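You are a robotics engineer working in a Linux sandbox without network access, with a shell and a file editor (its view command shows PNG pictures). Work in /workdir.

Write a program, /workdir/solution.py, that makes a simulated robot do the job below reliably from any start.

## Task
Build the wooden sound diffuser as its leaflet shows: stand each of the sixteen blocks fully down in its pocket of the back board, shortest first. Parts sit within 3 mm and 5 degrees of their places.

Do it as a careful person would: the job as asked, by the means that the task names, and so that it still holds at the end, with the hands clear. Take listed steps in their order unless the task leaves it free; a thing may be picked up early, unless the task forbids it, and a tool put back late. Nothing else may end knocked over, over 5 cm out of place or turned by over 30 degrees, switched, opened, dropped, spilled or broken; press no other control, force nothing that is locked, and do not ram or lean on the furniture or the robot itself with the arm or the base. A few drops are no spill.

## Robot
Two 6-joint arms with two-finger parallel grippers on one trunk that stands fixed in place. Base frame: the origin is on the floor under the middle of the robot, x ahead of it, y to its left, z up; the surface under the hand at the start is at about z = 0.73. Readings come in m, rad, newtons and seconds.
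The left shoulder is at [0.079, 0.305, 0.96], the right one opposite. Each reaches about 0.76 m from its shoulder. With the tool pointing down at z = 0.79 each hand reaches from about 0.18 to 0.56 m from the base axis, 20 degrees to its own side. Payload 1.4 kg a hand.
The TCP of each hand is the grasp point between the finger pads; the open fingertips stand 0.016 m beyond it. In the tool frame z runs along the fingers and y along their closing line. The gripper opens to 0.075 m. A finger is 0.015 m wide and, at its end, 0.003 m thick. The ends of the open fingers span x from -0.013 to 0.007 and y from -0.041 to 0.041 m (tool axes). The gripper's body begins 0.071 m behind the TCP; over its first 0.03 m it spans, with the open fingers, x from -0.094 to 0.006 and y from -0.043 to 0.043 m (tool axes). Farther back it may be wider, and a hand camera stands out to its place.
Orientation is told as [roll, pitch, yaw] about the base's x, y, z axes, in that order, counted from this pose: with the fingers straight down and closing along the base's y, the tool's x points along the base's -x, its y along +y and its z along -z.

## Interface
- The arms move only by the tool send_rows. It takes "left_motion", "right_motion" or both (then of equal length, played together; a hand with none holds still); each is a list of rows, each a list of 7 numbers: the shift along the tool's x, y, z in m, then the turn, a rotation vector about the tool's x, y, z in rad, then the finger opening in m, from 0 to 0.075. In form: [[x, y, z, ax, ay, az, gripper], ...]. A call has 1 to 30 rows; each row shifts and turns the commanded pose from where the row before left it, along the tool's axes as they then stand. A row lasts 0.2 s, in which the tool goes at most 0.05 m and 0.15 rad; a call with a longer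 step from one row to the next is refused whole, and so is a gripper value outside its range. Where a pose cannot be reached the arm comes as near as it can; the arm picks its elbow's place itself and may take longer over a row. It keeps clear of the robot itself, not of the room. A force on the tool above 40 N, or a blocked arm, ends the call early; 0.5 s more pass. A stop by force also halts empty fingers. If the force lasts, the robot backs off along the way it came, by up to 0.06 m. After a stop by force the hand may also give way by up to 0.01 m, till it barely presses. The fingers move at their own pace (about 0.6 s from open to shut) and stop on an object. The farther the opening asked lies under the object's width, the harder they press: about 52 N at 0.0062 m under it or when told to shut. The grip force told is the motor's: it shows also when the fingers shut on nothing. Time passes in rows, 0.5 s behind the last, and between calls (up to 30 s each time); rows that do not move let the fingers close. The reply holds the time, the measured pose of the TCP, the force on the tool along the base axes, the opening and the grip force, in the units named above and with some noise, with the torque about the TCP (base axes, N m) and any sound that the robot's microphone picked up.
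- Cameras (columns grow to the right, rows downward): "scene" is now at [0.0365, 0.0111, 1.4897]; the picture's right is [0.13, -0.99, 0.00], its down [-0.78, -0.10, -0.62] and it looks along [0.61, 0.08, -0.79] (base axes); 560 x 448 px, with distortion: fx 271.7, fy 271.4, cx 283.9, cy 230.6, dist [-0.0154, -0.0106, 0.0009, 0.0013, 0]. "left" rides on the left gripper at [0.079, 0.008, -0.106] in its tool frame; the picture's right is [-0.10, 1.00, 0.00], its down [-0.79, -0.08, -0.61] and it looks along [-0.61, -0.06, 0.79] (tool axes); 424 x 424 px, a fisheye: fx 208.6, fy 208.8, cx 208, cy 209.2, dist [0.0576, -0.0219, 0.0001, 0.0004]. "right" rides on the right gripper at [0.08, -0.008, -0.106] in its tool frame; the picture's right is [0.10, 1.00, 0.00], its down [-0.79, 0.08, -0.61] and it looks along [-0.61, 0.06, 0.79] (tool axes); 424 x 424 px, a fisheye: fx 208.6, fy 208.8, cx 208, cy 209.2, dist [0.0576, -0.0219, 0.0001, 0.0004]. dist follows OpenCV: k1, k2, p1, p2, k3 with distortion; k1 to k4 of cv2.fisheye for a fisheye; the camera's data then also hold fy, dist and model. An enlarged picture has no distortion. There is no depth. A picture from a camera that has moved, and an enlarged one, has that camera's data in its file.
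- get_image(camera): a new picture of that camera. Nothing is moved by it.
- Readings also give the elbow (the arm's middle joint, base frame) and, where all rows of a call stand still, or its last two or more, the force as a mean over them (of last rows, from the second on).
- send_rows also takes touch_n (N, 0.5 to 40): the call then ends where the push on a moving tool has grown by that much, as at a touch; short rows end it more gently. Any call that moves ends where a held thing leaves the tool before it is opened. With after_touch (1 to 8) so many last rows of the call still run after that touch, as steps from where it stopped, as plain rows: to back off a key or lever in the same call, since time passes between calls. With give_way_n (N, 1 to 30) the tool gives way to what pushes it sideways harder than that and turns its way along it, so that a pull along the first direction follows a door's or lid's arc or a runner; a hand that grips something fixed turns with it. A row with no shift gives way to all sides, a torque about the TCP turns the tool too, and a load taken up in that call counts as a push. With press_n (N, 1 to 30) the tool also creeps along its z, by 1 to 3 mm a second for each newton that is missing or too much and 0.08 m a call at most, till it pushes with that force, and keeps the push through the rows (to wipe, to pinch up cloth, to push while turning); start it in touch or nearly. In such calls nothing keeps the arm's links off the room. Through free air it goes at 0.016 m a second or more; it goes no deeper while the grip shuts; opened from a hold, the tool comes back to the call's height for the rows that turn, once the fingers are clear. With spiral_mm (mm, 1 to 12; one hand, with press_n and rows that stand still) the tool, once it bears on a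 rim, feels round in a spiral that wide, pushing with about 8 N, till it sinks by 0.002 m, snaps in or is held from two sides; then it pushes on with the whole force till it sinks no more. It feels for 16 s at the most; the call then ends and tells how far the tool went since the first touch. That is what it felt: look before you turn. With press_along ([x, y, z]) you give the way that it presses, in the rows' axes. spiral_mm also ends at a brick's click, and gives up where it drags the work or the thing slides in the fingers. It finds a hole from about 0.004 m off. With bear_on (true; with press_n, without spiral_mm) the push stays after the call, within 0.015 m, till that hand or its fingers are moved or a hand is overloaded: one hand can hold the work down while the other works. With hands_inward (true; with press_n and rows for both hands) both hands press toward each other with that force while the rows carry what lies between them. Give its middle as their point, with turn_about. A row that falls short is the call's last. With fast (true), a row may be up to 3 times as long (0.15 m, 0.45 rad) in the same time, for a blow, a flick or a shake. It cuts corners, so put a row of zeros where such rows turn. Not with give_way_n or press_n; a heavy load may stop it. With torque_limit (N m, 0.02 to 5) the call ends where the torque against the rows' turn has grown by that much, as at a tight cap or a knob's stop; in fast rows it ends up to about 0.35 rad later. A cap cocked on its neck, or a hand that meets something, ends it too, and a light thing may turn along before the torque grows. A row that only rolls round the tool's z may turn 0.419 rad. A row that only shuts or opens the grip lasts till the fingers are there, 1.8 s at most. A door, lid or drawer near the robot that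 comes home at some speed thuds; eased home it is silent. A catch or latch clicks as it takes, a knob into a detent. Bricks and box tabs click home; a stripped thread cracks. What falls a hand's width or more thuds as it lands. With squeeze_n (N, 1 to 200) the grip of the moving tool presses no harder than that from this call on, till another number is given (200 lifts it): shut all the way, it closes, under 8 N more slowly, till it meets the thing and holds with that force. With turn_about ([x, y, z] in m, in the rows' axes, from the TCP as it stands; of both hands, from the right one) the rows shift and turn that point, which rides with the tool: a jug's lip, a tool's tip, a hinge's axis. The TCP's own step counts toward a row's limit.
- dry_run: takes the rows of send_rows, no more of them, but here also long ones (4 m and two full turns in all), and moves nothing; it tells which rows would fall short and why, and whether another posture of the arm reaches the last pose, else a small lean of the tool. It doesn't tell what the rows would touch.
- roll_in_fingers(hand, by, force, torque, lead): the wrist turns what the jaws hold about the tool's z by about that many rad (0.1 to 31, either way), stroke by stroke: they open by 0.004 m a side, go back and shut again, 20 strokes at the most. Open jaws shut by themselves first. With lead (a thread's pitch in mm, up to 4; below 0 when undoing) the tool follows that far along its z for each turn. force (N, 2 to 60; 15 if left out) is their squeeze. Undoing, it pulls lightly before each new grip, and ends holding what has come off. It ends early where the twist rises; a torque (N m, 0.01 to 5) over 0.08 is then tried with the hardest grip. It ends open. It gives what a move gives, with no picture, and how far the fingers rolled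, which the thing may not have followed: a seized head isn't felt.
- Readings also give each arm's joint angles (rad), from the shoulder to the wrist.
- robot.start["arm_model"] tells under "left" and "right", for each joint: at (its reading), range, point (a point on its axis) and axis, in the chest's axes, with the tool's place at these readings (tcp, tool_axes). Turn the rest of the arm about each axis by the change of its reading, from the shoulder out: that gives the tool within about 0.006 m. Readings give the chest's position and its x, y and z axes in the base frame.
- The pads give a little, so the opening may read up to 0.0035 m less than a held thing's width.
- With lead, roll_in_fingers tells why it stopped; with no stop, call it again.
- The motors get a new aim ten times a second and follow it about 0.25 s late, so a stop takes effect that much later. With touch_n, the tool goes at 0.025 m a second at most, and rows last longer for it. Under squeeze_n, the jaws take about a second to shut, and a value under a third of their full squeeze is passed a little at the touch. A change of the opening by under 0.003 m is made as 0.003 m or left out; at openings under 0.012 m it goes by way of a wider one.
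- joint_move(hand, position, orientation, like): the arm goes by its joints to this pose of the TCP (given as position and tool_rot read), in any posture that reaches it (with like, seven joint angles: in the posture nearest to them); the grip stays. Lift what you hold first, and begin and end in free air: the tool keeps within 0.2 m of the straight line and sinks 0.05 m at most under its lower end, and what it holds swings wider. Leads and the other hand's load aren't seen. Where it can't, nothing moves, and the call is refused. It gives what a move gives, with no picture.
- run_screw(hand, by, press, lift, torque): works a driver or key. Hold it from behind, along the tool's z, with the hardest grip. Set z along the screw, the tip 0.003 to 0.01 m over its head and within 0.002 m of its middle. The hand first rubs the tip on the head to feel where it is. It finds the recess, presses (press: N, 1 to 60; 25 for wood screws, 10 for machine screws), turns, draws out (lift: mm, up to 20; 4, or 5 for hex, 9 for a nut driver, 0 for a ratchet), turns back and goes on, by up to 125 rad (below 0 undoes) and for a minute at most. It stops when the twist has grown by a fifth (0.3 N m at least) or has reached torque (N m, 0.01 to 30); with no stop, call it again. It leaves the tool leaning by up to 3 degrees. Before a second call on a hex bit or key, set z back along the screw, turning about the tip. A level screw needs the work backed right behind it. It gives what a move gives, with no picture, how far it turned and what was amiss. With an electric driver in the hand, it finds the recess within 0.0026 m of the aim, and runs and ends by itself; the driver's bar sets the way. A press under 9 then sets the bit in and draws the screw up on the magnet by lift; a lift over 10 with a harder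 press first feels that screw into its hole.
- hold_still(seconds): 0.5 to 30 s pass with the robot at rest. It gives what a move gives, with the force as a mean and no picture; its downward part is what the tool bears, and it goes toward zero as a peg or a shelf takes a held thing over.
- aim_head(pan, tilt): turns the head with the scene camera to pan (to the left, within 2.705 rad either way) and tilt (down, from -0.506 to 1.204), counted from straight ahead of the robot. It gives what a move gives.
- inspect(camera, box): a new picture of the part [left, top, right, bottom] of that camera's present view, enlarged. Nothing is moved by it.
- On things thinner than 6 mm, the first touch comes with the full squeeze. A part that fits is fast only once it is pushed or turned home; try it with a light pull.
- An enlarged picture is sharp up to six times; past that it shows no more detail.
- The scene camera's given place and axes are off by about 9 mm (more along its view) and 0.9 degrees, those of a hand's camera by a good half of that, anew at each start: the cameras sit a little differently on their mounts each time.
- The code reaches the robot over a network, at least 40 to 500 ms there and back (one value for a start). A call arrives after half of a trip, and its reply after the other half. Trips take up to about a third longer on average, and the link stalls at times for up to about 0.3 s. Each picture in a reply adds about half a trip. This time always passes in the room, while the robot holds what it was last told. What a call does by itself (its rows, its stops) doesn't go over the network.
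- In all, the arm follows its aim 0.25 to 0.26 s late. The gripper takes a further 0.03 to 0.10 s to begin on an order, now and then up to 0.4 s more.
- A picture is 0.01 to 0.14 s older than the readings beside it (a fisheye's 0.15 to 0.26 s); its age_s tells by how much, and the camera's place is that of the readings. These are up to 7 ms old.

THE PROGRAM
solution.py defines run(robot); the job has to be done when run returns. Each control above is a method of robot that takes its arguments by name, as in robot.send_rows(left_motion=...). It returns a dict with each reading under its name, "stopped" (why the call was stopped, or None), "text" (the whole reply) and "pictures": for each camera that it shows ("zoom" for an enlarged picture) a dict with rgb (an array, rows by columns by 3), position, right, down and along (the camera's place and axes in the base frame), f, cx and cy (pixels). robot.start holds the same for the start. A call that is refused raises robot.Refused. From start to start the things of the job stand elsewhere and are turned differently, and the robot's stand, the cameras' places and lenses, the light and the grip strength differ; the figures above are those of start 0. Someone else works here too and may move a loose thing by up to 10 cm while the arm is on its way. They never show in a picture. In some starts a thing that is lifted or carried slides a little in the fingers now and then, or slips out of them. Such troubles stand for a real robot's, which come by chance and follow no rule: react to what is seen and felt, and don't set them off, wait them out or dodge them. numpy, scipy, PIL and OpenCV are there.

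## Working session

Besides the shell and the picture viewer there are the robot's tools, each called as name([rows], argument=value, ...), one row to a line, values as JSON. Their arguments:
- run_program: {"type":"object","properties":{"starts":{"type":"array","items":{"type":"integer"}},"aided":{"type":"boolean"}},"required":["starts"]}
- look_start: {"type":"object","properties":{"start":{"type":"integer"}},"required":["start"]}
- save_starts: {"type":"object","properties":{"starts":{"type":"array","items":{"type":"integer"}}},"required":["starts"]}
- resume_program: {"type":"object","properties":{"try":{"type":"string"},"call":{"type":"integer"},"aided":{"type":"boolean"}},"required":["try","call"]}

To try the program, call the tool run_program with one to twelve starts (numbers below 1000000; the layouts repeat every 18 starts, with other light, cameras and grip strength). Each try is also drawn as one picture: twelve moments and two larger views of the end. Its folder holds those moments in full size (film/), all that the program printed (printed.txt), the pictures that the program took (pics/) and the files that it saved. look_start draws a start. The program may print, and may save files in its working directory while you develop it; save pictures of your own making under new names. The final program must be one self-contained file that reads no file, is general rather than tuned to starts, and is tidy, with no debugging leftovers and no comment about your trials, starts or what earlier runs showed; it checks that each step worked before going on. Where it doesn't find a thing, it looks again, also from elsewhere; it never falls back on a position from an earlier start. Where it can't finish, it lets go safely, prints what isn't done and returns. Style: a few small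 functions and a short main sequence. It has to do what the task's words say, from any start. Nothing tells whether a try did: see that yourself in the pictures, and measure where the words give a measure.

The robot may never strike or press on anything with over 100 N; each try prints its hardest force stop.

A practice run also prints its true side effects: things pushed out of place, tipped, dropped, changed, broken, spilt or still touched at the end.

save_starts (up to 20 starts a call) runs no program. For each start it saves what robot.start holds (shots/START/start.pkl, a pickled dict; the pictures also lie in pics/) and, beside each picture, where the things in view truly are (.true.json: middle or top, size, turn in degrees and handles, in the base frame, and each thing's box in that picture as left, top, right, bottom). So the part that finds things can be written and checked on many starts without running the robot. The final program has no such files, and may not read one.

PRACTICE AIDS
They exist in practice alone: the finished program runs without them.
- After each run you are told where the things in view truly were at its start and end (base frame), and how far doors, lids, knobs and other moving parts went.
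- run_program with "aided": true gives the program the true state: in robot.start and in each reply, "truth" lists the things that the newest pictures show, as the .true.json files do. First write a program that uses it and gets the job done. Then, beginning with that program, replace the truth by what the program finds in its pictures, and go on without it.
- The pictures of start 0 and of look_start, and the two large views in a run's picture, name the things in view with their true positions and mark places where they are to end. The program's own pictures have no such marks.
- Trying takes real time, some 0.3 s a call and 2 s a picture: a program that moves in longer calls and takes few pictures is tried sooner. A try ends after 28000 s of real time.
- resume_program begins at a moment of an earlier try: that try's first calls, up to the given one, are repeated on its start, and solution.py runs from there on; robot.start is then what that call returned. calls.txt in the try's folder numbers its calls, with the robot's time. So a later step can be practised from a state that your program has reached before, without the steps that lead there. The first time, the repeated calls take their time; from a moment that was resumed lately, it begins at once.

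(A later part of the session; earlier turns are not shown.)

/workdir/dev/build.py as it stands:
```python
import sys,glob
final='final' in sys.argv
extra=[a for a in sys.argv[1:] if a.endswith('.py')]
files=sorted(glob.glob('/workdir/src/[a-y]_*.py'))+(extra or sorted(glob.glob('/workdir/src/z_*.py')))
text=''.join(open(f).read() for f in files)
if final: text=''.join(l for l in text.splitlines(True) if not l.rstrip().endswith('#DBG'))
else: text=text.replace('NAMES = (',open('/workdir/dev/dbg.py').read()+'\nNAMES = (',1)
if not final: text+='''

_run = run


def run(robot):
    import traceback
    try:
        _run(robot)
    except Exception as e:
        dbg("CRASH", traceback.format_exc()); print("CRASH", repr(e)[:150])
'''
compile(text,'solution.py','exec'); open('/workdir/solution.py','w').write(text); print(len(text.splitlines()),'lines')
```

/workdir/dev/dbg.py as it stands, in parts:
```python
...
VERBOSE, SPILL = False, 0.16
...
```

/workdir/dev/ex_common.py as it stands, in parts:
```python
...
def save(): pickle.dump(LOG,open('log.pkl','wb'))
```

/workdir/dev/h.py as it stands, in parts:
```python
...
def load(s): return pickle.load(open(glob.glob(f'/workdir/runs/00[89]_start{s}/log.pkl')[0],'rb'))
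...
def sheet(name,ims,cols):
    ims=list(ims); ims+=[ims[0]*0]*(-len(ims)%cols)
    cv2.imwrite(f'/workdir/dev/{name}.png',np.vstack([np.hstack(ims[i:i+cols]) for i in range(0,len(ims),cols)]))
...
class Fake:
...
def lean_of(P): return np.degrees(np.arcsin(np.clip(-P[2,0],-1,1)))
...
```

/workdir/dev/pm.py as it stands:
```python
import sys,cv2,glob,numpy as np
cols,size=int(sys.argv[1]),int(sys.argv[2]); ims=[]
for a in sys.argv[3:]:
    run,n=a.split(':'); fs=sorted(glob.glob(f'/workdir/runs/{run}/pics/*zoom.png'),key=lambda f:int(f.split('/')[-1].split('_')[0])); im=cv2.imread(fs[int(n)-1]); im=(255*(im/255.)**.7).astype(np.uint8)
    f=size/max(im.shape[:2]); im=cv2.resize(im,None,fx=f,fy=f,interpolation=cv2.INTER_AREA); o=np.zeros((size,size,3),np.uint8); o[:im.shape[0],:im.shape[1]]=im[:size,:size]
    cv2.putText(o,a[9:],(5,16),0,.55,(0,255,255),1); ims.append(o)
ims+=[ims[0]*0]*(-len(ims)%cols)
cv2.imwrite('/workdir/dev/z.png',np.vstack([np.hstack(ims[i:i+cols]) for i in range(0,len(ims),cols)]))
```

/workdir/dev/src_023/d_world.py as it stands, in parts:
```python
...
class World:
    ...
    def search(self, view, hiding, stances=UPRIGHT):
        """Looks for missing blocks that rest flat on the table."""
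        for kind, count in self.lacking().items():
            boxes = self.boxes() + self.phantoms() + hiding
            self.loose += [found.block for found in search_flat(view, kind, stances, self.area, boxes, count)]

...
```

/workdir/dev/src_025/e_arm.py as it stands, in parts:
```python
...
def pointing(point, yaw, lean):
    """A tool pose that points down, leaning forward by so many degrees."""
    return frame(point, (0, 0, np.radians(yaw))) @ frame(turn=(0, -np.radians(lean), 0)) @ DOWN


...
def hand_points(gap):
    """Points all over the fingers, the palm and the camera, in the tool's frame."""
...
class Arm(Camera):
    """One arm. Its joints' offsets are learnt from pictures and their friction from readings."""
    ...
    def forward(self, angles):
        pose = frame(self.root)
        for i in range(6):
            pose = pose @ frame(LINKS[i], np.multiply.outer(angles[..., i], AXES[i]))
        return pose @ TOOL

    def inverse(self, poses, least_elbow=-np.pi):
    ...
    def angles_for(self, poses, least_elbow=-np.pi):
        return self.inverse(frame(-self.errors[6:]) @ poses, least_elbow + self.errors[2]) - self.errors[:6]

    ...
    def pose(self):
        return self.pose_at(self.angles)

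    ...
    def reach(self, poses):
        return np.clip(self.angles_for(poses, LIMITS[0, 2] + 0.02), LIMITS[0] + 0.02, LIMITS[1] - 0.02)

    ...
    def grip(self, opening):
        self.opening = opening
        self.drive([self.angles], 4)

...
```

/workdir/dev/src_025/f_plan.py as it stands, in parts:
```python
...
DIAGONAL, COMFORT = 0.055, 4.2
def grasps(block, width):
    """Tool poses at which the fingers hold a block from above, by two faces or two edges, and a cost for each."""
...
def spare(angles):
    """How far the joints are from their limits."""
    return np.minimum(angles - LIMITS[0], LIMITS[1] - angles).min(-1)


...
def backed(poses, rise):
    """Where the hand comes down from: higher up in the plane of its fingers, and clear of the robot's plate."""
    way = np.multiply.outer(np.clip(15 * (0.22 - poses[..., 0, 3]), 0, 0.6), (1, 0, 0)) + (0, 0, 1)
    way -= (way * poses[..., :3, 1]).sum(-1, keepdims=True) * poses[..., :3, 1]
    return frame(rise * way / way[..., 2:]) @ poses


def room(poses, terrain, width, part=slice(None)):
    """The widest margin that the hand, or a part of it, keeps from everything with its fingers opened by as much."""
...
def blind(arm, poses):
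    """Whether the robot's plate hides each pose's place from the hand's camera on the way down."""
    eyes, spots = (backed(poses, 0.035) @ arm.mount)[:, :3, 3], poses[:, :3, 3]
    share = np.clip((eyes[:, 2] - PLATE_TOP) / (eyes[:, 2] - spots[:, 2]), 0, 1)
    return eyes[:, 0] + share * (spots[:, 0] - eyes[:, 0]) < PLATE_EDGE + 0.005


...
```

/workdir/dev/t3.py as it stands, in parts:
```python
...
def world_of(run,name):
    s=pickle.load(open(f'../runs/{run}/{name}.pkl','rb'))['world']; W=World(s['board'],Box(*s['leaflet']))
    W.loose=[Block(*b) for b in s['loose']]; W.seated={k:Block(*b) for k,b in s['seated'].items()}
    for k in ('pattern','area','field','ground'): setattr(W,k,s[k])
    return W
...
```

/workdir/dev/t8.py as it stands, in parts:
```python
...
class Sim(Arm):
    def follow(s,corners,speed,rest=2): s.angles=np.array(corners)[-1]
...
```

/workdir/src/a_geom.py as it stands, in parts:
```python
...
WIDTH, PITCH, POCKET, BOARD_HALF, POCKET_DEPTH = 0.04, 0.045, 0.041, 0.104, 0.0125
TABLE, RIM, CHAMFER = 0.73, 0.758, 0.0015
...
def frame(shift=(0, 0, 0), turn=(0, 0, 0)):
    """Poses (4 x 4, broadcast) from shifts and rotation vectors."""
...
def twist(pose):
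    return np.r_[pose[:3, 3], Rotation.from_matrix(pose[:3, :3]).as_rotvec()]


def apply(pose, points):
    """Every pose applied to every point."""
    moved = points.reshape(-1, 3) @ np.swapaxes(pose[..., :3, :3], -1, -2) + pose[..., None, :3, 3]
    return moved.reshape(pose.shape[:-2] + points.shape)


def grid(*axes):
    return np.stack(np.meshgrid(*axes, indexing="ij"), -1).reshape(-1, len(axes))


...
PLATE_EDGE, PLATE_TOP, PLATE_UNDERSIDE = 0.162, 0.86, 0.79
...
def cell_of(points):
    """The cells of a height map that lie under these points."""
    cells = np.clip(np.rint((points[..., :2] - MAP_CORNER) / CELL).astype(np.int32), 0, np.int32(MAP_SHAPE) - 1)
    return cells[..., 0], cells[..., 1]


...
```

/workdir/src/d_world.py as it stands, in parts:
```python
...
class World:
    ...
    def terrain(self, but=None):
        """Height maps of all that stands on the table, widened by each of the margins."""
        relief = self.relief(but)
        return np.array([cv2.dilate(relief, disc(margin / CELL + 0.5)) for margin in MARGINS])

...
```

View /workdir/dev/z.png

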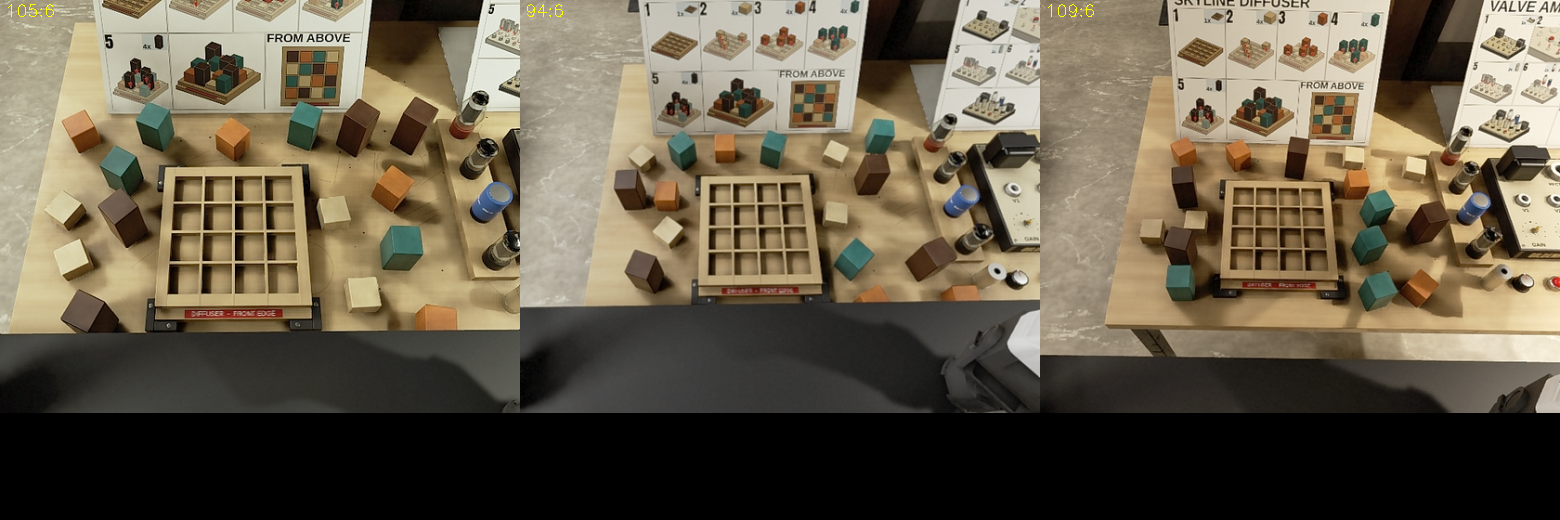

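```bash
cd /workdir/dev; cat >> t3.py <<'EOF'
EOF
cat > u1.py <<'EOF'
from t3 import *
def arms_of(run,name,n):
    S=pickle.load(open(f'../runs/{run}/{name}.pkl','rb')); arms=[Arm(Fake(n),x) for x in ('left','right')]
    for a,d in zip(arms,S['arms']): a.errors,a.mount,a.angles=d['errors'],d['mount'],d['angles']
    return arms
if __name__=='__main__':
    run='028_start94'; W=world_of(run,'st_m138'); a=arms_of(run,'st_m138',4)[1]; print(W.board[:3,3],np.degrees(a.errors[:6]),a.errors[6:])
    b=min(W.loose,key=lambda b:b.pose[1,3]); print(b.pose[:3,3],np.degrees(twist(b.pose)[5])); W.loose=[x for x in W.loose if x is b or norm(x.pose[:2,3]-b.pose[:2,3])>.1]
    T=W.terrain(b)
    for width in (WIDTH,DIAGONAL):
        H,c=grasps(b,width); P=b.pose@H; ang=a.angles_for(np.array([backed(P,s*.07) for s in (0,.4,1)])); sl=spare(ang).min(0); r=room(P,T,width)
        for i in np.nonzero((sl>.04)&(r>0))[0]:
            o=[]
            for A in (ang[:,i],ang[:,i]+a.errors[:6]):
                x,y,z=np.moveaxis(apply(a.forward(A),hand_points(DIAGONAL)),-1,0)
                o.append('plate %.0f shoulder %.0f'%(1e3*(x[(z<PLATE_TOP)&(z>PLATE_UNDERSIDE)].min()-PLATE_EDGE),1e3*np.hypot(x-a.root[0],y-a.root[1]).min()))
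            if float(o[0].split()[1])>-15: print(width,'lean %.0f'%lean_of(P[i]),'yaw %.0f'%np.degrees(np.arctan2(-P[i][0,1],P[i][1,1])),'z %.3f'%P[i][2,3],'slack %.2f'%sl[i],r[i],o,bool(blind(a,P[i:i+1])[0]))
EOF
python u1.py
```

```text
[ 0.329 -0.05   0.758] [ 0.176 -0.412  0.205 -2.218 -0.205  0.494] [ 0.006 -0.006  0.003]
[ 0.197 -0.38   0.755] 1.1616062183282723
0.04 lean 3 yaw 1 z 0.782 slack 0.34 0.006 ['plate 11 shoulder 50', 'plate 16 shoulder 54'] True
0.04 lean 3 yaw 1 z 0.772 slack 0.33 0.002 ['plate 11 shoulder 50', 'plate 16 shoulder 54'] True
0.04 lean 10 yaw 1 z 0.783 slack 0.24 0.006 ['plate 2 shoulder 48', 'plate 7 shoulder 52'] True
0.04 lean 10 yaw 1 z 0.773 slack 0.23 0.004 ['plate 2 shoulder 48', 'plate -96 shoulder 52'] True
0.04 lean 15 yaw 1 z 0.784 slack 0.18 0.008 ['plate -5 shoulder 48', 'plate -104 shoulder 52'] True
0.055 lean -40 yaw 46 z 0.783 slack 0.44 0.008 ['plate -3 shoulder 104', 'plate 3 shoulder 109'] False
0.055 lean -35 yaw 46 z 0.784 slack 0.48 0.008 ['plate -4 shoulder 102', 'plate 3 shoulder 107'] False
0.055 lean -35 yaw 46 z 0.774 slack 0.52 0.008 ['plate -4 shoulder 102', 'plate 3 shoulder 107'] False
0.055 lean -25 yaw 46 z 0.784 slack 0.53 0.016 ['plate -8 shoulder 96', 'plate -2 shoulder 102'] False
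0.055 lean -25 yaw 46 z 0.774 slack 0.53 0.008 ['plate -8 shoulder 96', 'plate -2 shoulder 102'] False
```

```bash
cd /workdir/dev; grep -h 'MOVE orange right' ../runs/02[0-5]_start{4,22,40,58,76,94}/dbg.txt 2>/dev/null | grep ' -0.3[5-9]  *0.7' | cut -c1-120; ls -d ../runs/0*_start{4,22,40,58,76,94}; cat > u2.py <<'EOF'
from u1 import *
run='028_start94'; W=world_of(run,'st_m138'); a=arms_of(run,'st_m138',4)[1]
b=min(W.loose,key=lambda b:b.pose[1,3]); W.loose=[x for x in W.loose if x is b or norm(x.pose[:2,3]-b.pose[:2,3])>.1]
ys=np.arange(-.33,-.50,-.008)
for x in np.arange(.38,.15,-.012): print('%.3f'%x,' '.join('%3d'%((W.ground[cell_of(np.array((x,y)))]-TABLE)*1e3) for y in ys))
print('     ',' '.join('%3d'%(-y*1e3) for y in ys))
T=W.terrain(b); H,c=grasps(b,WIDTH); P=b.pose@H; ang=a.angles_for(np.array([backed(P,s*.07) for s in (0,.4,1)])); sl=spare(ang).min(0); r=room(P,T,WIDTH)
for i in np.nonzero(sl>-.1)[0]:
    o=[]
    for A in (ang[:,i],):
        x,y,z=np.moveaxis(apply(a.forward(A),hand_points(DIAGONAL)),-1,0)
        o.append('plate %.0f shoulder %.0f'%(1e3*(x[(z<PLATE_TOP)&(z>PLATE_UNDERSIDE)].min(initial=1)-PLATE_EDGE),1e3*np.hypot(x-a.root[0],y-a.root[1]).min()))
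    if abs(P[i][0,1])<.5 and -50<lean_of(P[i])<5: print('lean %.0f'%lean_of(P[i]),'z %.3f'%P[i][2,3],'slack %.2f'%sl[i],r[i],o,bool(blind(a,P[i:i+1])[0]))
EOF
python u2.py; python pm.py 2 700 028_start94:5 028_start94:175
```

```text
482 p114 MOVE orange right 10 1.9 [ 0.17 -0.38  0.75] lean 10
494 p118 MOVE orange right 10 3.4 [ 0.17 -0.38  0.75] lean 10
505 p122 MOVE orange right 10 4.9 [ 0.17 -0.38  0.75] lean 10
517 p126 MOVE orange right 10 6.4 [ 0.17 -0.38  0.75] lean 10
528 p130 MOVE orange right 10 7.9 [ 0.17 -0.38  0.75] lean 10
540 p134 MOVE orange right 10 9.4 [ 0.17 -0.38  0.75] lean 10
552 p138 MOVE orange right 10 10.9 [ 0.17 -0.38  0.75] lean 10
563 p142 MOVE orange right 10 12.4 [ 0.17 -0.38  0.75] lean 10
575 p146 MOVE orange right 10 13.9 [ 0.17 -0.38  0.75] lean 10
587 p150 MOVE orange right 10 15.4 [ 0.17 -0.38  0.75] lean 10
599 p154 MOVE orange right 10 16.9 [ 0.17 -0.38  0.75] lean 10
610 p158 MOVE orange right 10 18.4 [ 0.17 -0.38  0.75] lean 10
622 p162 MOVE orange right 10 19.9 [ 0.17 -0.38  0.75] lean 10
634 p166 MOVE orange right 10 21.4 [ 0.17 -0.38  0.75] lean 10
646 p170 MOVE orange right 10 22.9 [ 0.17 -0.38  0.75] lean 10
657 p174 MOVE orange right 10 24.4 [ 0.17 -0.38  0.75] lean 10
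669 p180 MOVE orange right 10 25.9 [ 0.17 -0.38  0.75] lean 10
682 p184 MOVE orange right 10 27.4 [ 0.17 -0.38  0.75] lean 10
694 p188 MOVE orange right 10 28.9 [ 0.17 -0.38  0.75] lean 10
705 p192 MOVE orange right 10 30.4 [ 0.17 -0.38  0.75] lean 10
717 p198 MOVE orange right 10 31.9 [ 0.17 -0.38  0.75] lean 10
730 p202 MOVE orange right 10 33.4 [ 0.17 -0.38  0.75] lean 10
741 p206 MOVE orange right 10 34.9 [ 0.17 -0.38  0.75] lean 10
753 p210 MOVE orange right 10 36.4 [ 0.17 -0.38  0.75] lean 10
764 p214 MOVE orange right 10 37.9 [ 0.17 -0.38  0.75] lean 10
776 p218 MOVE orange right 10 39.4 [ 0.17 -0.38  0.75] lean 10
790 p225 MOVE orange right 10 40.9 [ 0.17 -0.38  0.75] lean 10
803 p229 MOVE orange right 10 42.4 [ 0.17 -0.38  0.75] lean 10
814 p233 MOVE orange right 10 43.9 [ 0.17 -0.38  0.75] lean 10
826 p237 MOVE orange right 10 45.4 [ 0.17 -0.38  0.75] lean 10
840 p244 MOVE orange right 10 46.9 [ 0.17 -0.38  0.75] lean 10
852 p250 MOVE orange right 10 48.4 [ 0.17 -0.38  0.75] lean 10
865 p256 MOVE orange right 10 49.9 [ 0.17 -0.38  0.75] lean 10
877 p262 MOVE orange right 10 51.4 [ 0.17 -0.38  0.75] lean 10
890 p268 MOVE orange right 10 52.9 [ 0.17 -0.38  0.75] lean 10
902 p272 MOVE orange right 10 54.4 [ 0.17 -0.38  0.75] lean 10
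914 p278 MOVE orange right 10 55.9 [ 0.17 -0.38  0.75] lean 10
926 p284 MOVE orange right 10 57.4 [ 0.17 -0.38  0.75] lean 10
939 p290 MOVE orange right 10 58.9 [ 0.17 -0.38  0.75] lean 10
952 p296 MOVE orange right 10 60.4 [ 0.17 -0.38  0.75] lean 10
964 p302 MOVE orange right 10 61.9 [ 0.17 -0.38  0.75] lean 10
976 p308 MOVE orange right 10 63.4 [ 0.17 -0.38  0.75] lean 10
989 p314 MOVE orange right 10 64.9 [ 0.17 -0.38  0.75] lean 10
1002 p320 MOVE orange right 10 66.4 [ 0.17 -0.38  0.75] lean 10
1014 p324 MOVE orange right 10 67.9 [ 0.17 -0.38  0.75] lean 10
1026 p330 MOVE orange right 10 69.4 [ 0.17 -0.38  0.75] lean 10
1038 p336 MOVE orange right 10 70.9 [ 0.17 -0.38  0.75] lean 10
1052 p342 MOVE orange right 10 72.4 [ 0.17 -0.38  0.75] lean 10
1064 p346 MOVE orange right 10 73.9 [ 0.17 -0.38  0.75] lean 10
1076 p350 MOVE orange right 10 75.4 [ 0.17 -0.38  0.75] lean 10
1087 p356 MOVE orange right 10 76.9 [ 0.17 -0.38  0.75] lean 10
1100 p362 MOVE orange right 10 78.4 [ 0.17 -0.38  0.75] lean 10
1113 p368 MOVE orange right 10 79.9 [ 0.17 -0.38  0.75] lean 10
1126 p374 MOVE orange right 10 81.4 [ 0.17 -0.38  0.75] lean 10
1140 p381 MOVE orange right 10 82.9 [ 0.17 -0.38  0.75] lean 10
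1153 p387 MOVE orange right 10 84.4 [ 0.17 -0.38  0.75] lean 10
1166 p393 MOVE orange right 10 85.9 [ 0.17 -0.38  0.75] lean 10
1178 p397 MOVE orange right 10 87.4 [ 0.17 -0.38  0.75] lean 10
1190 p403 MOVE orange right 10 88.9 [ 0.17 -0.38  0.75] lean 10
1202 p409 MOVE orange right 10 90.4 [ 0.17 -0.38  0.75] lean 10
1215 p415 MOVE orange right 10 91.9 [ 0.17 -0.38  0.75] lean 10
560 p122 MOVE orange right 10 7.9 [ 0.19 -0.37  0.76] lean 10  [ 0.3  -0.06]
../runs/007_start4
../runs/008_start4
../runs/019_start4
../runs/020_start22
../runs/021_start40
../runs/023_start76
../runs/024_start94
../runs/025_start94
../runs/027_start76
../runs/028_start94
0.380   0   0   0   0   0   0   0   0   0  90 139 139 134 125 115 100  90  74  65  95 100  95
0.368   0   0   0   0   0   0   0   0 120 139 139 139 134 125 110 100  90  74  65 115 110 100
0.356   0   0   0   0   0   0   0   0 134 139 139 139 134 125   0   0   0   0  65  55  40  29
0.344   0   0   0   0   0   0   0   0 139 139 139 139   0   0   0   0   0  79  65  55  45  29
0.332   0   0   0   0   0   0   0   0   0   0   0   0   0   0   0  24  90  79  65  55  40  29
0.320   0   0   0   0   0   0   0   0   0   0   0   0   0   0 115 100  90  79  65  55  45  29
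0.308   0   0   0   0   0   0   0   0   0   0   0   0  79  69 115 100  90  79  65  55  45  29
0.296   0   0   0   0   0   0   0   0   0   0   0   0   0 125   0   0   0  79  65  55  50  40
0.284   0   0   0   0   0   0   0   0   0   0   0   0   0   0   0   0   0   0   0   0   0   0
0.272   0   0   0   0   0   0   0   0   0   0   0   0   0   0   0   0   0   0   0   0   0   0
0.260   0   0   0   0   0   0   0   0   0   0   0   0   0   0  35  35  29  24  14   4   0   0
0.248   0   0   0   0   0   0   0   0   0   0   0   0   0  69  65  55  45  29  19   9  29  24
0.236   0   0   0   0   0   0   0   0   0   0   0   0   0  79  69  60  65  65  60  50  45  29
0.224   0   0   0   0   0   0   0   0   0   0   0   0   0   0   0   0  90  79  69  55  40  19
0.212   0   0   0   0   0   0   0   0   0   0   0   0   0   0   0   0   0   0   0   0   0   0
0.200   0   0   0   0   0   0   0   0   0   0   0   0   0   0   0   0   0   0   0   0   0   0
0.188   0   0   0   0   0   0   0   0   0   0   0   0   0   0   0   0   0   0   0   0   0   0
0.176   0   0   0   0   0   0   0   0   0   0   0   0   0   0   0   0   0   0   0   0   0   0
0.164   0   0   0   0   0   0   0   0   0   0   0   0   0   0   0   0   0   0   0   0   0   0
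0.152   0   0   0   0   0   0   0   0   0   0   0   0   0   0   0   0   0   0   0   0   0   0
      330 338 346 354 362 370 378 386 394 402 410 418 426 434 442 450 458 466 474 482 490 498
lean -40 z 0.783 slack -0.08 0.016 ['plate -120 shoulder 9'] False
lean -40 z 0.773 slack -0.10 0.016 ['plate -120 shoulder 9'] False
lean -35 z 0.784 slack -0.09 0.016 ['plate -117 shoulder 9'] False
lean -50 z 0.782 slack 0.11 0.0 ['plate 20 shoulder 122'] False
lean -50 z 0.772 slack 0.14 0.0 ['plate 20 shoulder 122'] False
lean -45 z 0.783 slack 0.18 0.0 ['plate 20 shoulder 121'] False
lean -45 z 0.773 slack 0.21 0.0 ['plate 20 shoulder 121'] False
lean -40 z 0.783 slack 0.24 0.0 ['plate 19 shoulder 121'] False
lean -40 z 0.773 slack 0.27 0.0 ['plate 19 shoulder 121'] False
lean -35 z 0.784 slack 0.30 0.0 ['plate 19 shoulder 120'] False
lean -35 z 0.774 slack 0.33 0.0 ['plate 19 shoulder 120'] False
lean -25 z 0.784 slack 0.42 0.0 ['plate 19 shoulder 96'] False
lean -25 z 0.774 slack 0.46 0.0 ['plate 19 shoulder 96'] False
lean -15 z 0.784 slack 0.54 0.0 ['plate 17 shoulder 74'] False
lean -15 z 0.774 slack 0.59 0.0 ['plate 20 shoulder 74'] False
lean -5 z 0.783 slack 0.46 0.0 ['plate 15 shoulder 58'] False
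lean -5 z 0.773 slack 0.44 0.0 ['plate 16 shoulder 58'] True
lean 3 z 0.782 slack 0.34 0.006 ['plate 11 shoulder 50'] True
lean 3 z 0.772 slack 0.33 0.002 ['plate 11 shoulder 50'] Truels: cannot access '../runs/0*_start58': No such file or directory
```

View /workdir/dev/z.png

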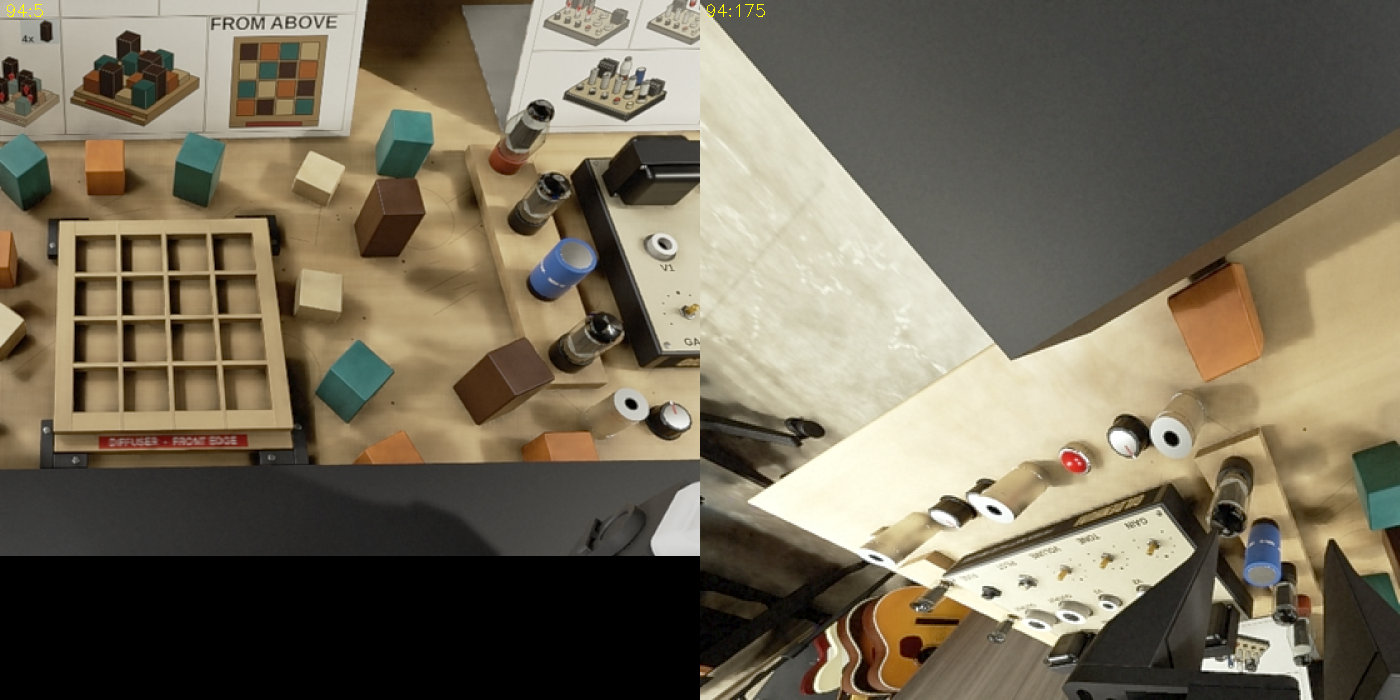

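```bash
cd /workdir/dev
cat > z_ex10.py <<'EOF'


def run(robot):
    arm = Arm(robot, "right")
    arm.follow(arm.reach(pointing((0.34, -0.3, 0.95), 0, 0))[None], 0.15)
    rng, log = np.random.default_rng(int(robot.start["right_position"][0] * 1e6)), []
    start = arm.forward(arm.aims)
    for opening in (0.06,):
        arm.grip(opening)
        start = arm.forward(arm.aims)
        while len(log) < 450:
            goal = pointing(rng.uniform((0.16, -0.42, 0.76), (0.27, -0.03, 0.92)), rng.uniform(-120, 120), rng.uniform(-45, 25))
            if rng.random() < 0.5:
                goal[1, 3] = rng.uniform(-0.42, -0.18)
            before = frame((0.07, 0, 0.03)) @ goal
            angles = arm.inverse(np.array([before, goal]))
            x, y, z = np.moveaxis(apply(goal, hand_points(opening)), -1, 0)
            plate = np.maximum(x - PLATE_EDGE, z - PLATE_TOP).min()
            shoulder = np.hypot(x - 0.06, y + 0.3).min()
            if spare(angles).min() < 0.04 or norm(arm.forward(angles[1])[:3, 3] - goal[:3, 3]) > 1e-4 or plate < -0.025 or (plate > 0.025 and shoulder > 0.09):
                continue
            rows = [[*map(float, twist(inv(a) @ b)), opening] for a, b in ((start, before), (before, goal))]
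            try:
                text = robot.dry_run(right_motion=rows)["text"]
            except robot.Refused as e:
                text = "REFUSED %s" % e
            log.append((goal, opening, text))
    pickle.dump(log, open("dry.pkl", "wb"))
    print(log[0][2][:300])
EOF
python build.py z_ex10.py
```

```text
1614 lines
```

run_program(starts=[94,90,92], aided=true)

```text
start 94: the program ran to its end; ended at 58 s after 452 calls; force stops 0; side effects: none; picture: runs/029_start94/film.png
truly, at the start (base frame, m): pale diffuser block middle [0.344, -0.193, 0.745], turned -12.0 degrees; pale diffuser block middle [0.474, 0.177, 0.745], turned 137.0 degrees; pale diffuser block middle [0.315, 0.114, 0.745], turned -38.0 degrees; pale diffuser block middle [0.476, -0.212, 0.745], turned -31.0 degrees; orange diffuser block middle [0.383, 0.12, 0.755], turned -91.0 degrees; orange diffuser block middle [0.182, -0.228, 0.755], turned -156.0 degrees; orange diffuser block middle [0.185, -0.373, 0.755], turned 0.0 degrees; orange diffuser block middle [0.488, 0.011, 0.755], turned -90.0 degrees; teal diffuser block middle [0.477, -0.085, 0.765], turned 156.0 degrees; teal diffuser block middle [0.504, -0.301, 0.765], turned 82.0 degrees; teal diffuser block middle [0.253, -0.206, 0.765], turned -138.0 degrees; teal diffuser block middle [0.477, 0.094, 0.765], turned 132.0 degrees; dark diffuser block middle [0.248, -0.331, 0.775], turned 111.0 degrees; dark diffuser block middle [0.387, 0.185, 0.775], turned -88.0 degrees; dark diffuser block middle [0.234, 0.143, 0.775], turned -19.0 degrees; dark diffuser block middle [0.411, -0.264, 0.775], turned -179.0 degrees
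truly, at the end (base frame, m): pale diffuser block middle [0.344, -0.193, 0.745], turned -12.0 degrees; pale diffuser block middle [0.474, 0.177, 0.745], turned 137.0 degrees; pale diffuser block middle [0.315, 0.114, 0.745], turned -38.0 degrees; pale diffuser block middle [0.476, -0.212, 0.745], turned -31.0 degrees; orange diffuser block middle [0.383, 0.12, 0.755], turned -91.0 degrees; orange diffuser block middle [0.182, -0.228, 0.755], turned -156.0 degrees; orange diffuser block middle [0.185, -0.373, 0.755], turned 0.0 degrees; orange diffuser block middle [0.488, 0.011, 0.755], turned -90.0 degrees; teal diffuser block middle [0.477, -0.085, 0.765], turned 156.0 degrees; teal diffuser block middle [0.504, -0.301, 0.765], turned 82.0 degrees; teal diffuser block middle [0.253, -0.206, 0.765], turned -138.0 degrees; teal diffuser block middle [0.477, 0.094, 0.765], turned 132.0 degrees; dark diffuser block middle [0.248, -0.331, 0.775], turned 111.0 degrees; dark diffuser block middle [0.387, 0.185, 0.775], turned -88.0 degrees; dark diffuser block middle [0.234, 0.143, 0.775], turned -19.0 degrees; dark diffuser block middle [0.411, -0.264, 0.775], turned -179.0 degrees
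every row is in reach

start 90: the program ran to its end; ended at 37 s after 452 calls; force stops 0; side effects: none; picture: runs/029_start90/film.png
truly, at the start (base frame, m): pale diffuser block middle [0.551, -0.213, 0.745], turned 97.0 degrees; pale diffuser block middle [0.586, -0.146, 0.745], turned -133.0 degrees; pale diffuser block middle [0.306, 0.13, 0.745], turned -100.0 degrees; pale diffuser block middle [0.592, -0.324, 0.745], turned 144.0 degrees; orange diffuser block middle [0.592, 0.196, 0.755], turned 45.0 degrees; orange diffuser block middle [0.454, -0.336, 0.755], turned 69.0 degrees; orange diffuser block middle [0.293, -0.2, 0.755], turned 63.0 degrees; orange diffuser block middle [0.327, 0.224, 0.755], turned -81.0 degrees; teal diffuser block middle [0.488, 0.133, 0.765], turned -56.0 degrees; teal diffuser block middle [0.46, -0.266, 0.765], turned -25.0 degrees; teal diffuser block middle [0.319, -0.296, 0.765], turned 146.0 degrees; teal diffuser block middle [0.494, 0.214, 0.765], turned 100.0 degrees; dark diffuser block middle [0.376, -0.213, 0.775], turned -95.0 degrees; dark diffuser block middle [0.562, 0.122, 0.775], turned -144.0 degrees; dark diffuser block middle [0.378, 0.118, 0.775], turned 22.0 degrees; dark diffuser block middle [0.574, 0.005, 0.775], turned -111.0 degrees
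truly, at the end (base frame, m): pale diffuser block middle [0.551, -0.213, 0.745], turned 97.0 degrees; pale diffuser block middle [0.586, -0.146, 0.745], turned -133.0 degrees; pale diffuser block middle [0.306, 0.13, 0.745], turned -100.0 degrees; pale diffuser block middle [0.592, -0.324, 0.745], turned 144.0 degrees; orange diffuser block middle [0.592, 0.196, 0.755], turned 45.0 degrees; orange diffuser block middle [0.454, -0.336, 0.755], turned 69.0 degrees; orange diffuser block middle [0.293, -0.2, 0.755], turned 63.0 degrees; orange diffuser block middle [0.327, 0.224, 0.755], turned -81.0 degrees; teal diffuser block middle [0.488, 0.133, 0.765], turned -56.0 degrees; teal diffuser block middle [0.46, -0.266, 0.765], turned -25.0 degrees; teal diffuser block middle [0.319, -0.296, 0.765], turned 146.0 degrees; teal diffuser block middle [0.494, 0.214, 0.765], turned 100.0 degrees; dark diffuser block middle [0.376, -0.213, 0.775], turned -95.0 degrees; dark diffuser block middle [0.562, 0.122, 0.775], turned -144.0 degrees; dark diffuser block middle [0.378, 0.118, 0.775], turned 22.0 degrees; dark diffuser block middle [0.574, 0.005, 0.775], turned -111.0 degrees
every row is in reach

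start 92: the program ran to its end; ended at 66 s after 452 calls; force stops 0; side effects: none; picture: runs/029_start92/film.png
truly, at the start (base frame, m): pale diffuser block middle [0.576, -0.211, 0.745], turned 51.0 degrees; pale diffuser block middle [0.398, 0.113, 0.745], turned 101.0 degrees; pale diffuser block middle [0.587, 0.103, 0.745], turned -160.0 degrees; pale diffuser block middle [0.59, -0.318, 0.745], turned -164.0 degrees; orange diffuser block middle [0.476, 0.185, 0.755], turned -71.0 degrees; orange diffuser block middle [0.462, -0.213, 0.755], turned 164.0 degrees; orange diffuser block middle [0.326, -0.32, 0.755], turned 143.0 degrees; orange diffuser block middle [0.374, 0.205, 0.755], turned 32.0 degrees; teal diffuser block middle [0.581, 0.0, 0.765], turned 51.0 degrees; teal diffuser block middle [0.378, -0.228, 0.765], turned 175.0 degrees; teal diffuser block middle [0.298, -0.247, 0.765], turned -53.0 degrees; teal diffuser block middle [0.503, 0.112, 0.765], turned 3.0 degrees; dark diffuser block middle [0.429, -0.311, 0.775], turned -15.0 degrees; dark diffuser block middle [0.275, 0.12, 0.775], turned -173.0 degrees; dark diffuser block middle [0.266, 0.194, 0.775], turned 179.0 degrees; dark diffuser block middle [0.585, -0.085, 0.775], turned -91.0 degrees
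truly, at the end (base frame, m): pale diffuser block middle [0.576, -0.211, 0.745], turned 51.0 degrees; pale diffuser block middle [0.398, 0.113, 0.745], turned 101.0 degrees; pale diffuser block middle [0.587, 0.103, 0.745], turned -160.0 degrees; pale diffuser block middle [0.59, -0.318, 0.745], turned -164.0 degrees; orange diffuser block middle [0.476, 0.185, 0.755], turned -71.0 degrees; orange diffuser block middle [0.462, -0.213, 0.755], turned 164.0 degrees; orange diffuser block middle [0.326, -0.32, 0.755], turned 143.0 degrees; orange diffuser block middle [0.374, 0.205, 0.755], turned 32.0 degrees; teal diffuser block middle [0.581, 0.0, 0.765], turned 51.0 degrees; teal diffuser block middle [0.378, -0.228, 0.765], turned 175.0 degrees; teal diffuser block middle [0.298, -0.247, 0.765], turned -53.0 degrees; teal diffuser block middle [0.503, 0.112, 0.765], turned 3.0 degrees; dark diffuser block middle [0.429, -0.311, 0.775], turned -15.0 degrees; dark diffuser block middle [0.275, 0.12, 0.775], turned -173.0 degrees; dark diffuser block middle [0.266, 0.194, 0.775], turned 179.0 degrees; dark diffuser block middle [0.585, -0.085, 0.775], turned -91.0 degrees
every row is in reach
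```

```bash
cd /workdir/dev; cat > u3.py <<'EOF'
from h import *
import re,collections
L=sum((pickle.load(open(f,'rb')) for f in glob.glob('../runs/029_start*/dry.pkl')),[])
print(collections.Counter(re.sub(r'[-\d.]+','#',t)[:150] for _,_,t in L).most_common(6))
A=Arm(Fake(0),'right'); H=hand_points(.06); cam=H[:,0]>.015; fing=(H[:,2]>-.072)&~cam
R=[]
for g,o,t in L:
    m=re.search(r"row 2: ([^;]*); short by ([\d.]+) m and ([\d.]+) rad",t); bad='row 2' in t
    if bad and not (m and 'body' in m.group(1)) : continue
    if 'row 1' in t: continue
    x,y,z=apply(g,H).T; d=np.maximum(x-PLATE_EDGE,z-PLATE_TOP); d=np.where(z<PLATE_UNDERSIDE,np.maximum(d,PLATE_UNDERSIDE-z),d); sh=np.hypot(x-.06,y+.3)
    R.append((bad,float(m.group(2)) if bad else 0,float(m.group(3)) if bad else 0,d[cam].min(),d[fing].min(),d[~cam&~fing].min(),sh.min(),z[sh.argmin()],*g[:3,3],lean_of(g),np.degrees(np.arctan2(-g[0,1],g[1,1])),*A.inverse(g)))
R=np.array(R); np.save('dry.npy',R); print(len(R),R[:,0].mean())
import matplotlib; matplotlib.use('Agg'); import matplotlib.pyplot as plt
f,ax=plt.subplots(2,2,figsize=(15,11)); c=np.where(R[:,0]>0,'r','b'); ax=ax.ravel()
ax[0].scatter(R[:,3:6].min(1)*1e3,R[:,6]*1e3,c=c,s=8); ax[0].set_xlabel('plate'); ax[0].set_ylabel('shoulder'); ax[0].set_ylim(0,160)
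k=R[:,6]>.09; ax[1].scatter(R[k,3]*1e3,R[k,4:6].min(1)*1e3,c=c[k],s=8); ax[1].set_xlabel('cam'); ax[1].set_ylabel('fingers/palm'); ax[1].set_xlim(-30,60); ax[1].set_ylim(-30,60)
k=R[:,3:6].min(1)>.008; ax[2].scatter(R[k,6]*1e3,R[k,7],c=c[k],s=8); ax[2].set_xlabel('shoulder'); ax[2].set_ylabel('z'); ax[2].set_xlim(0,160)
k=(R[:,6]>.09)&(R[:,3]>.015); ax[3].scatter(R[k,4]*1e3,R[k,5]*1e3,c=c[k],s=8); ax[3].set_xlabel('fingers'); ax[3].set_ylabel('palm')
for a in ax: a.grid()
plt.tight_layout(); plt.savefig('z.png',dpi=90)
EOF
python u3.py
```

```text
[('every row is in reach', 870), ("right hand would fall short: row # (row #: the arm would meet the robot's body; short by # m and # rad; no clear posture reaches the last pose from he", 477), ("right hand would fall short: row #, # (row #: the arm would meet the robot's body; short by # m and # rad; no clear posture reaches the last pose from", 3)]
1347 0.35412026726057905Traceback (most recent call last):
  File "/workdir/dev/u3.py", line 14, in <module>
    import matplotlib; matplotlib.use('Agg'); import matplotlib.pyplot as plt
    ^^^^^^^^^^^^^^^^^
ModuleNotFoundError: No module named 'matplotlib'
```

```bash
cd /workdir/dev; sed -i '/^import matplotlib/,$d' u3.py; cat >> u3.py <<'EOF'
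def scat(x,y,bad,xr,yr,label):
    im=np.full((480,620,3),255,np.uint8); f=lambda a,b:(int(40+570*(a-xr[0])/(xr[1]-xr[0])),int(450-440*(b-yr[0])/(yr[1]-yr[0])))
    for a in np.arange(xr[0],xr[1]+1,xr[2]): cv2.line(im,f(a,yr[0]),f(a,yr[1]),(220,)*3); cv2.putText(im,'%d'%a,(f(a,0)[0]-10,468),0,.4,(0,0,0))
    for b in np.arange(yr[0],yr[1]+1,yr[2]): cv2.line(im,f(xr[0],b),f(xr[1],b),(220,)*3); cv2.putText(im,'%d'%b,(2,f(0,b)[1]+4),0,.4,(0,0,0))
    for a,b,c in zip(x,y,bad): cv2.circle(im,f(a,b),2,(0,0,255) if c else (255,100,0),-1)
    cv2.putText(im,label,(50,20),0,.55,(0,0,0)); return im
M=R*1e3; B=R[:,0]>0; ims=[scat(M[:,3:6].min(1),M[:,6],B,(-30,60,10),(0,160,20),'x plate, y shoulder')]
k=R[:,6]>.09; ims.append(scat(M[k,3],M[k,4:6].min(1),B[k],(-30,60,10),(-30,60,10),'x cam, y fingers/palm'))
k=R[:,3:6].min(1)>.008; ims.append(scat(M[k,6],M[k,7],B[k],(0,140,10),(840,1060,20),'x shoulder, y z'))
k=(R[:,6]>.09)&(R[:,3]>.015); ims.append(scat(M[k,4],M[k,5],B[k],(-30,60,10),(-30,60,10),'x fingers, y palm'))
sheet('z',ims,2)
EOF
python u3.py | tail -1
```

```text
1347 0.35412026726057905
```

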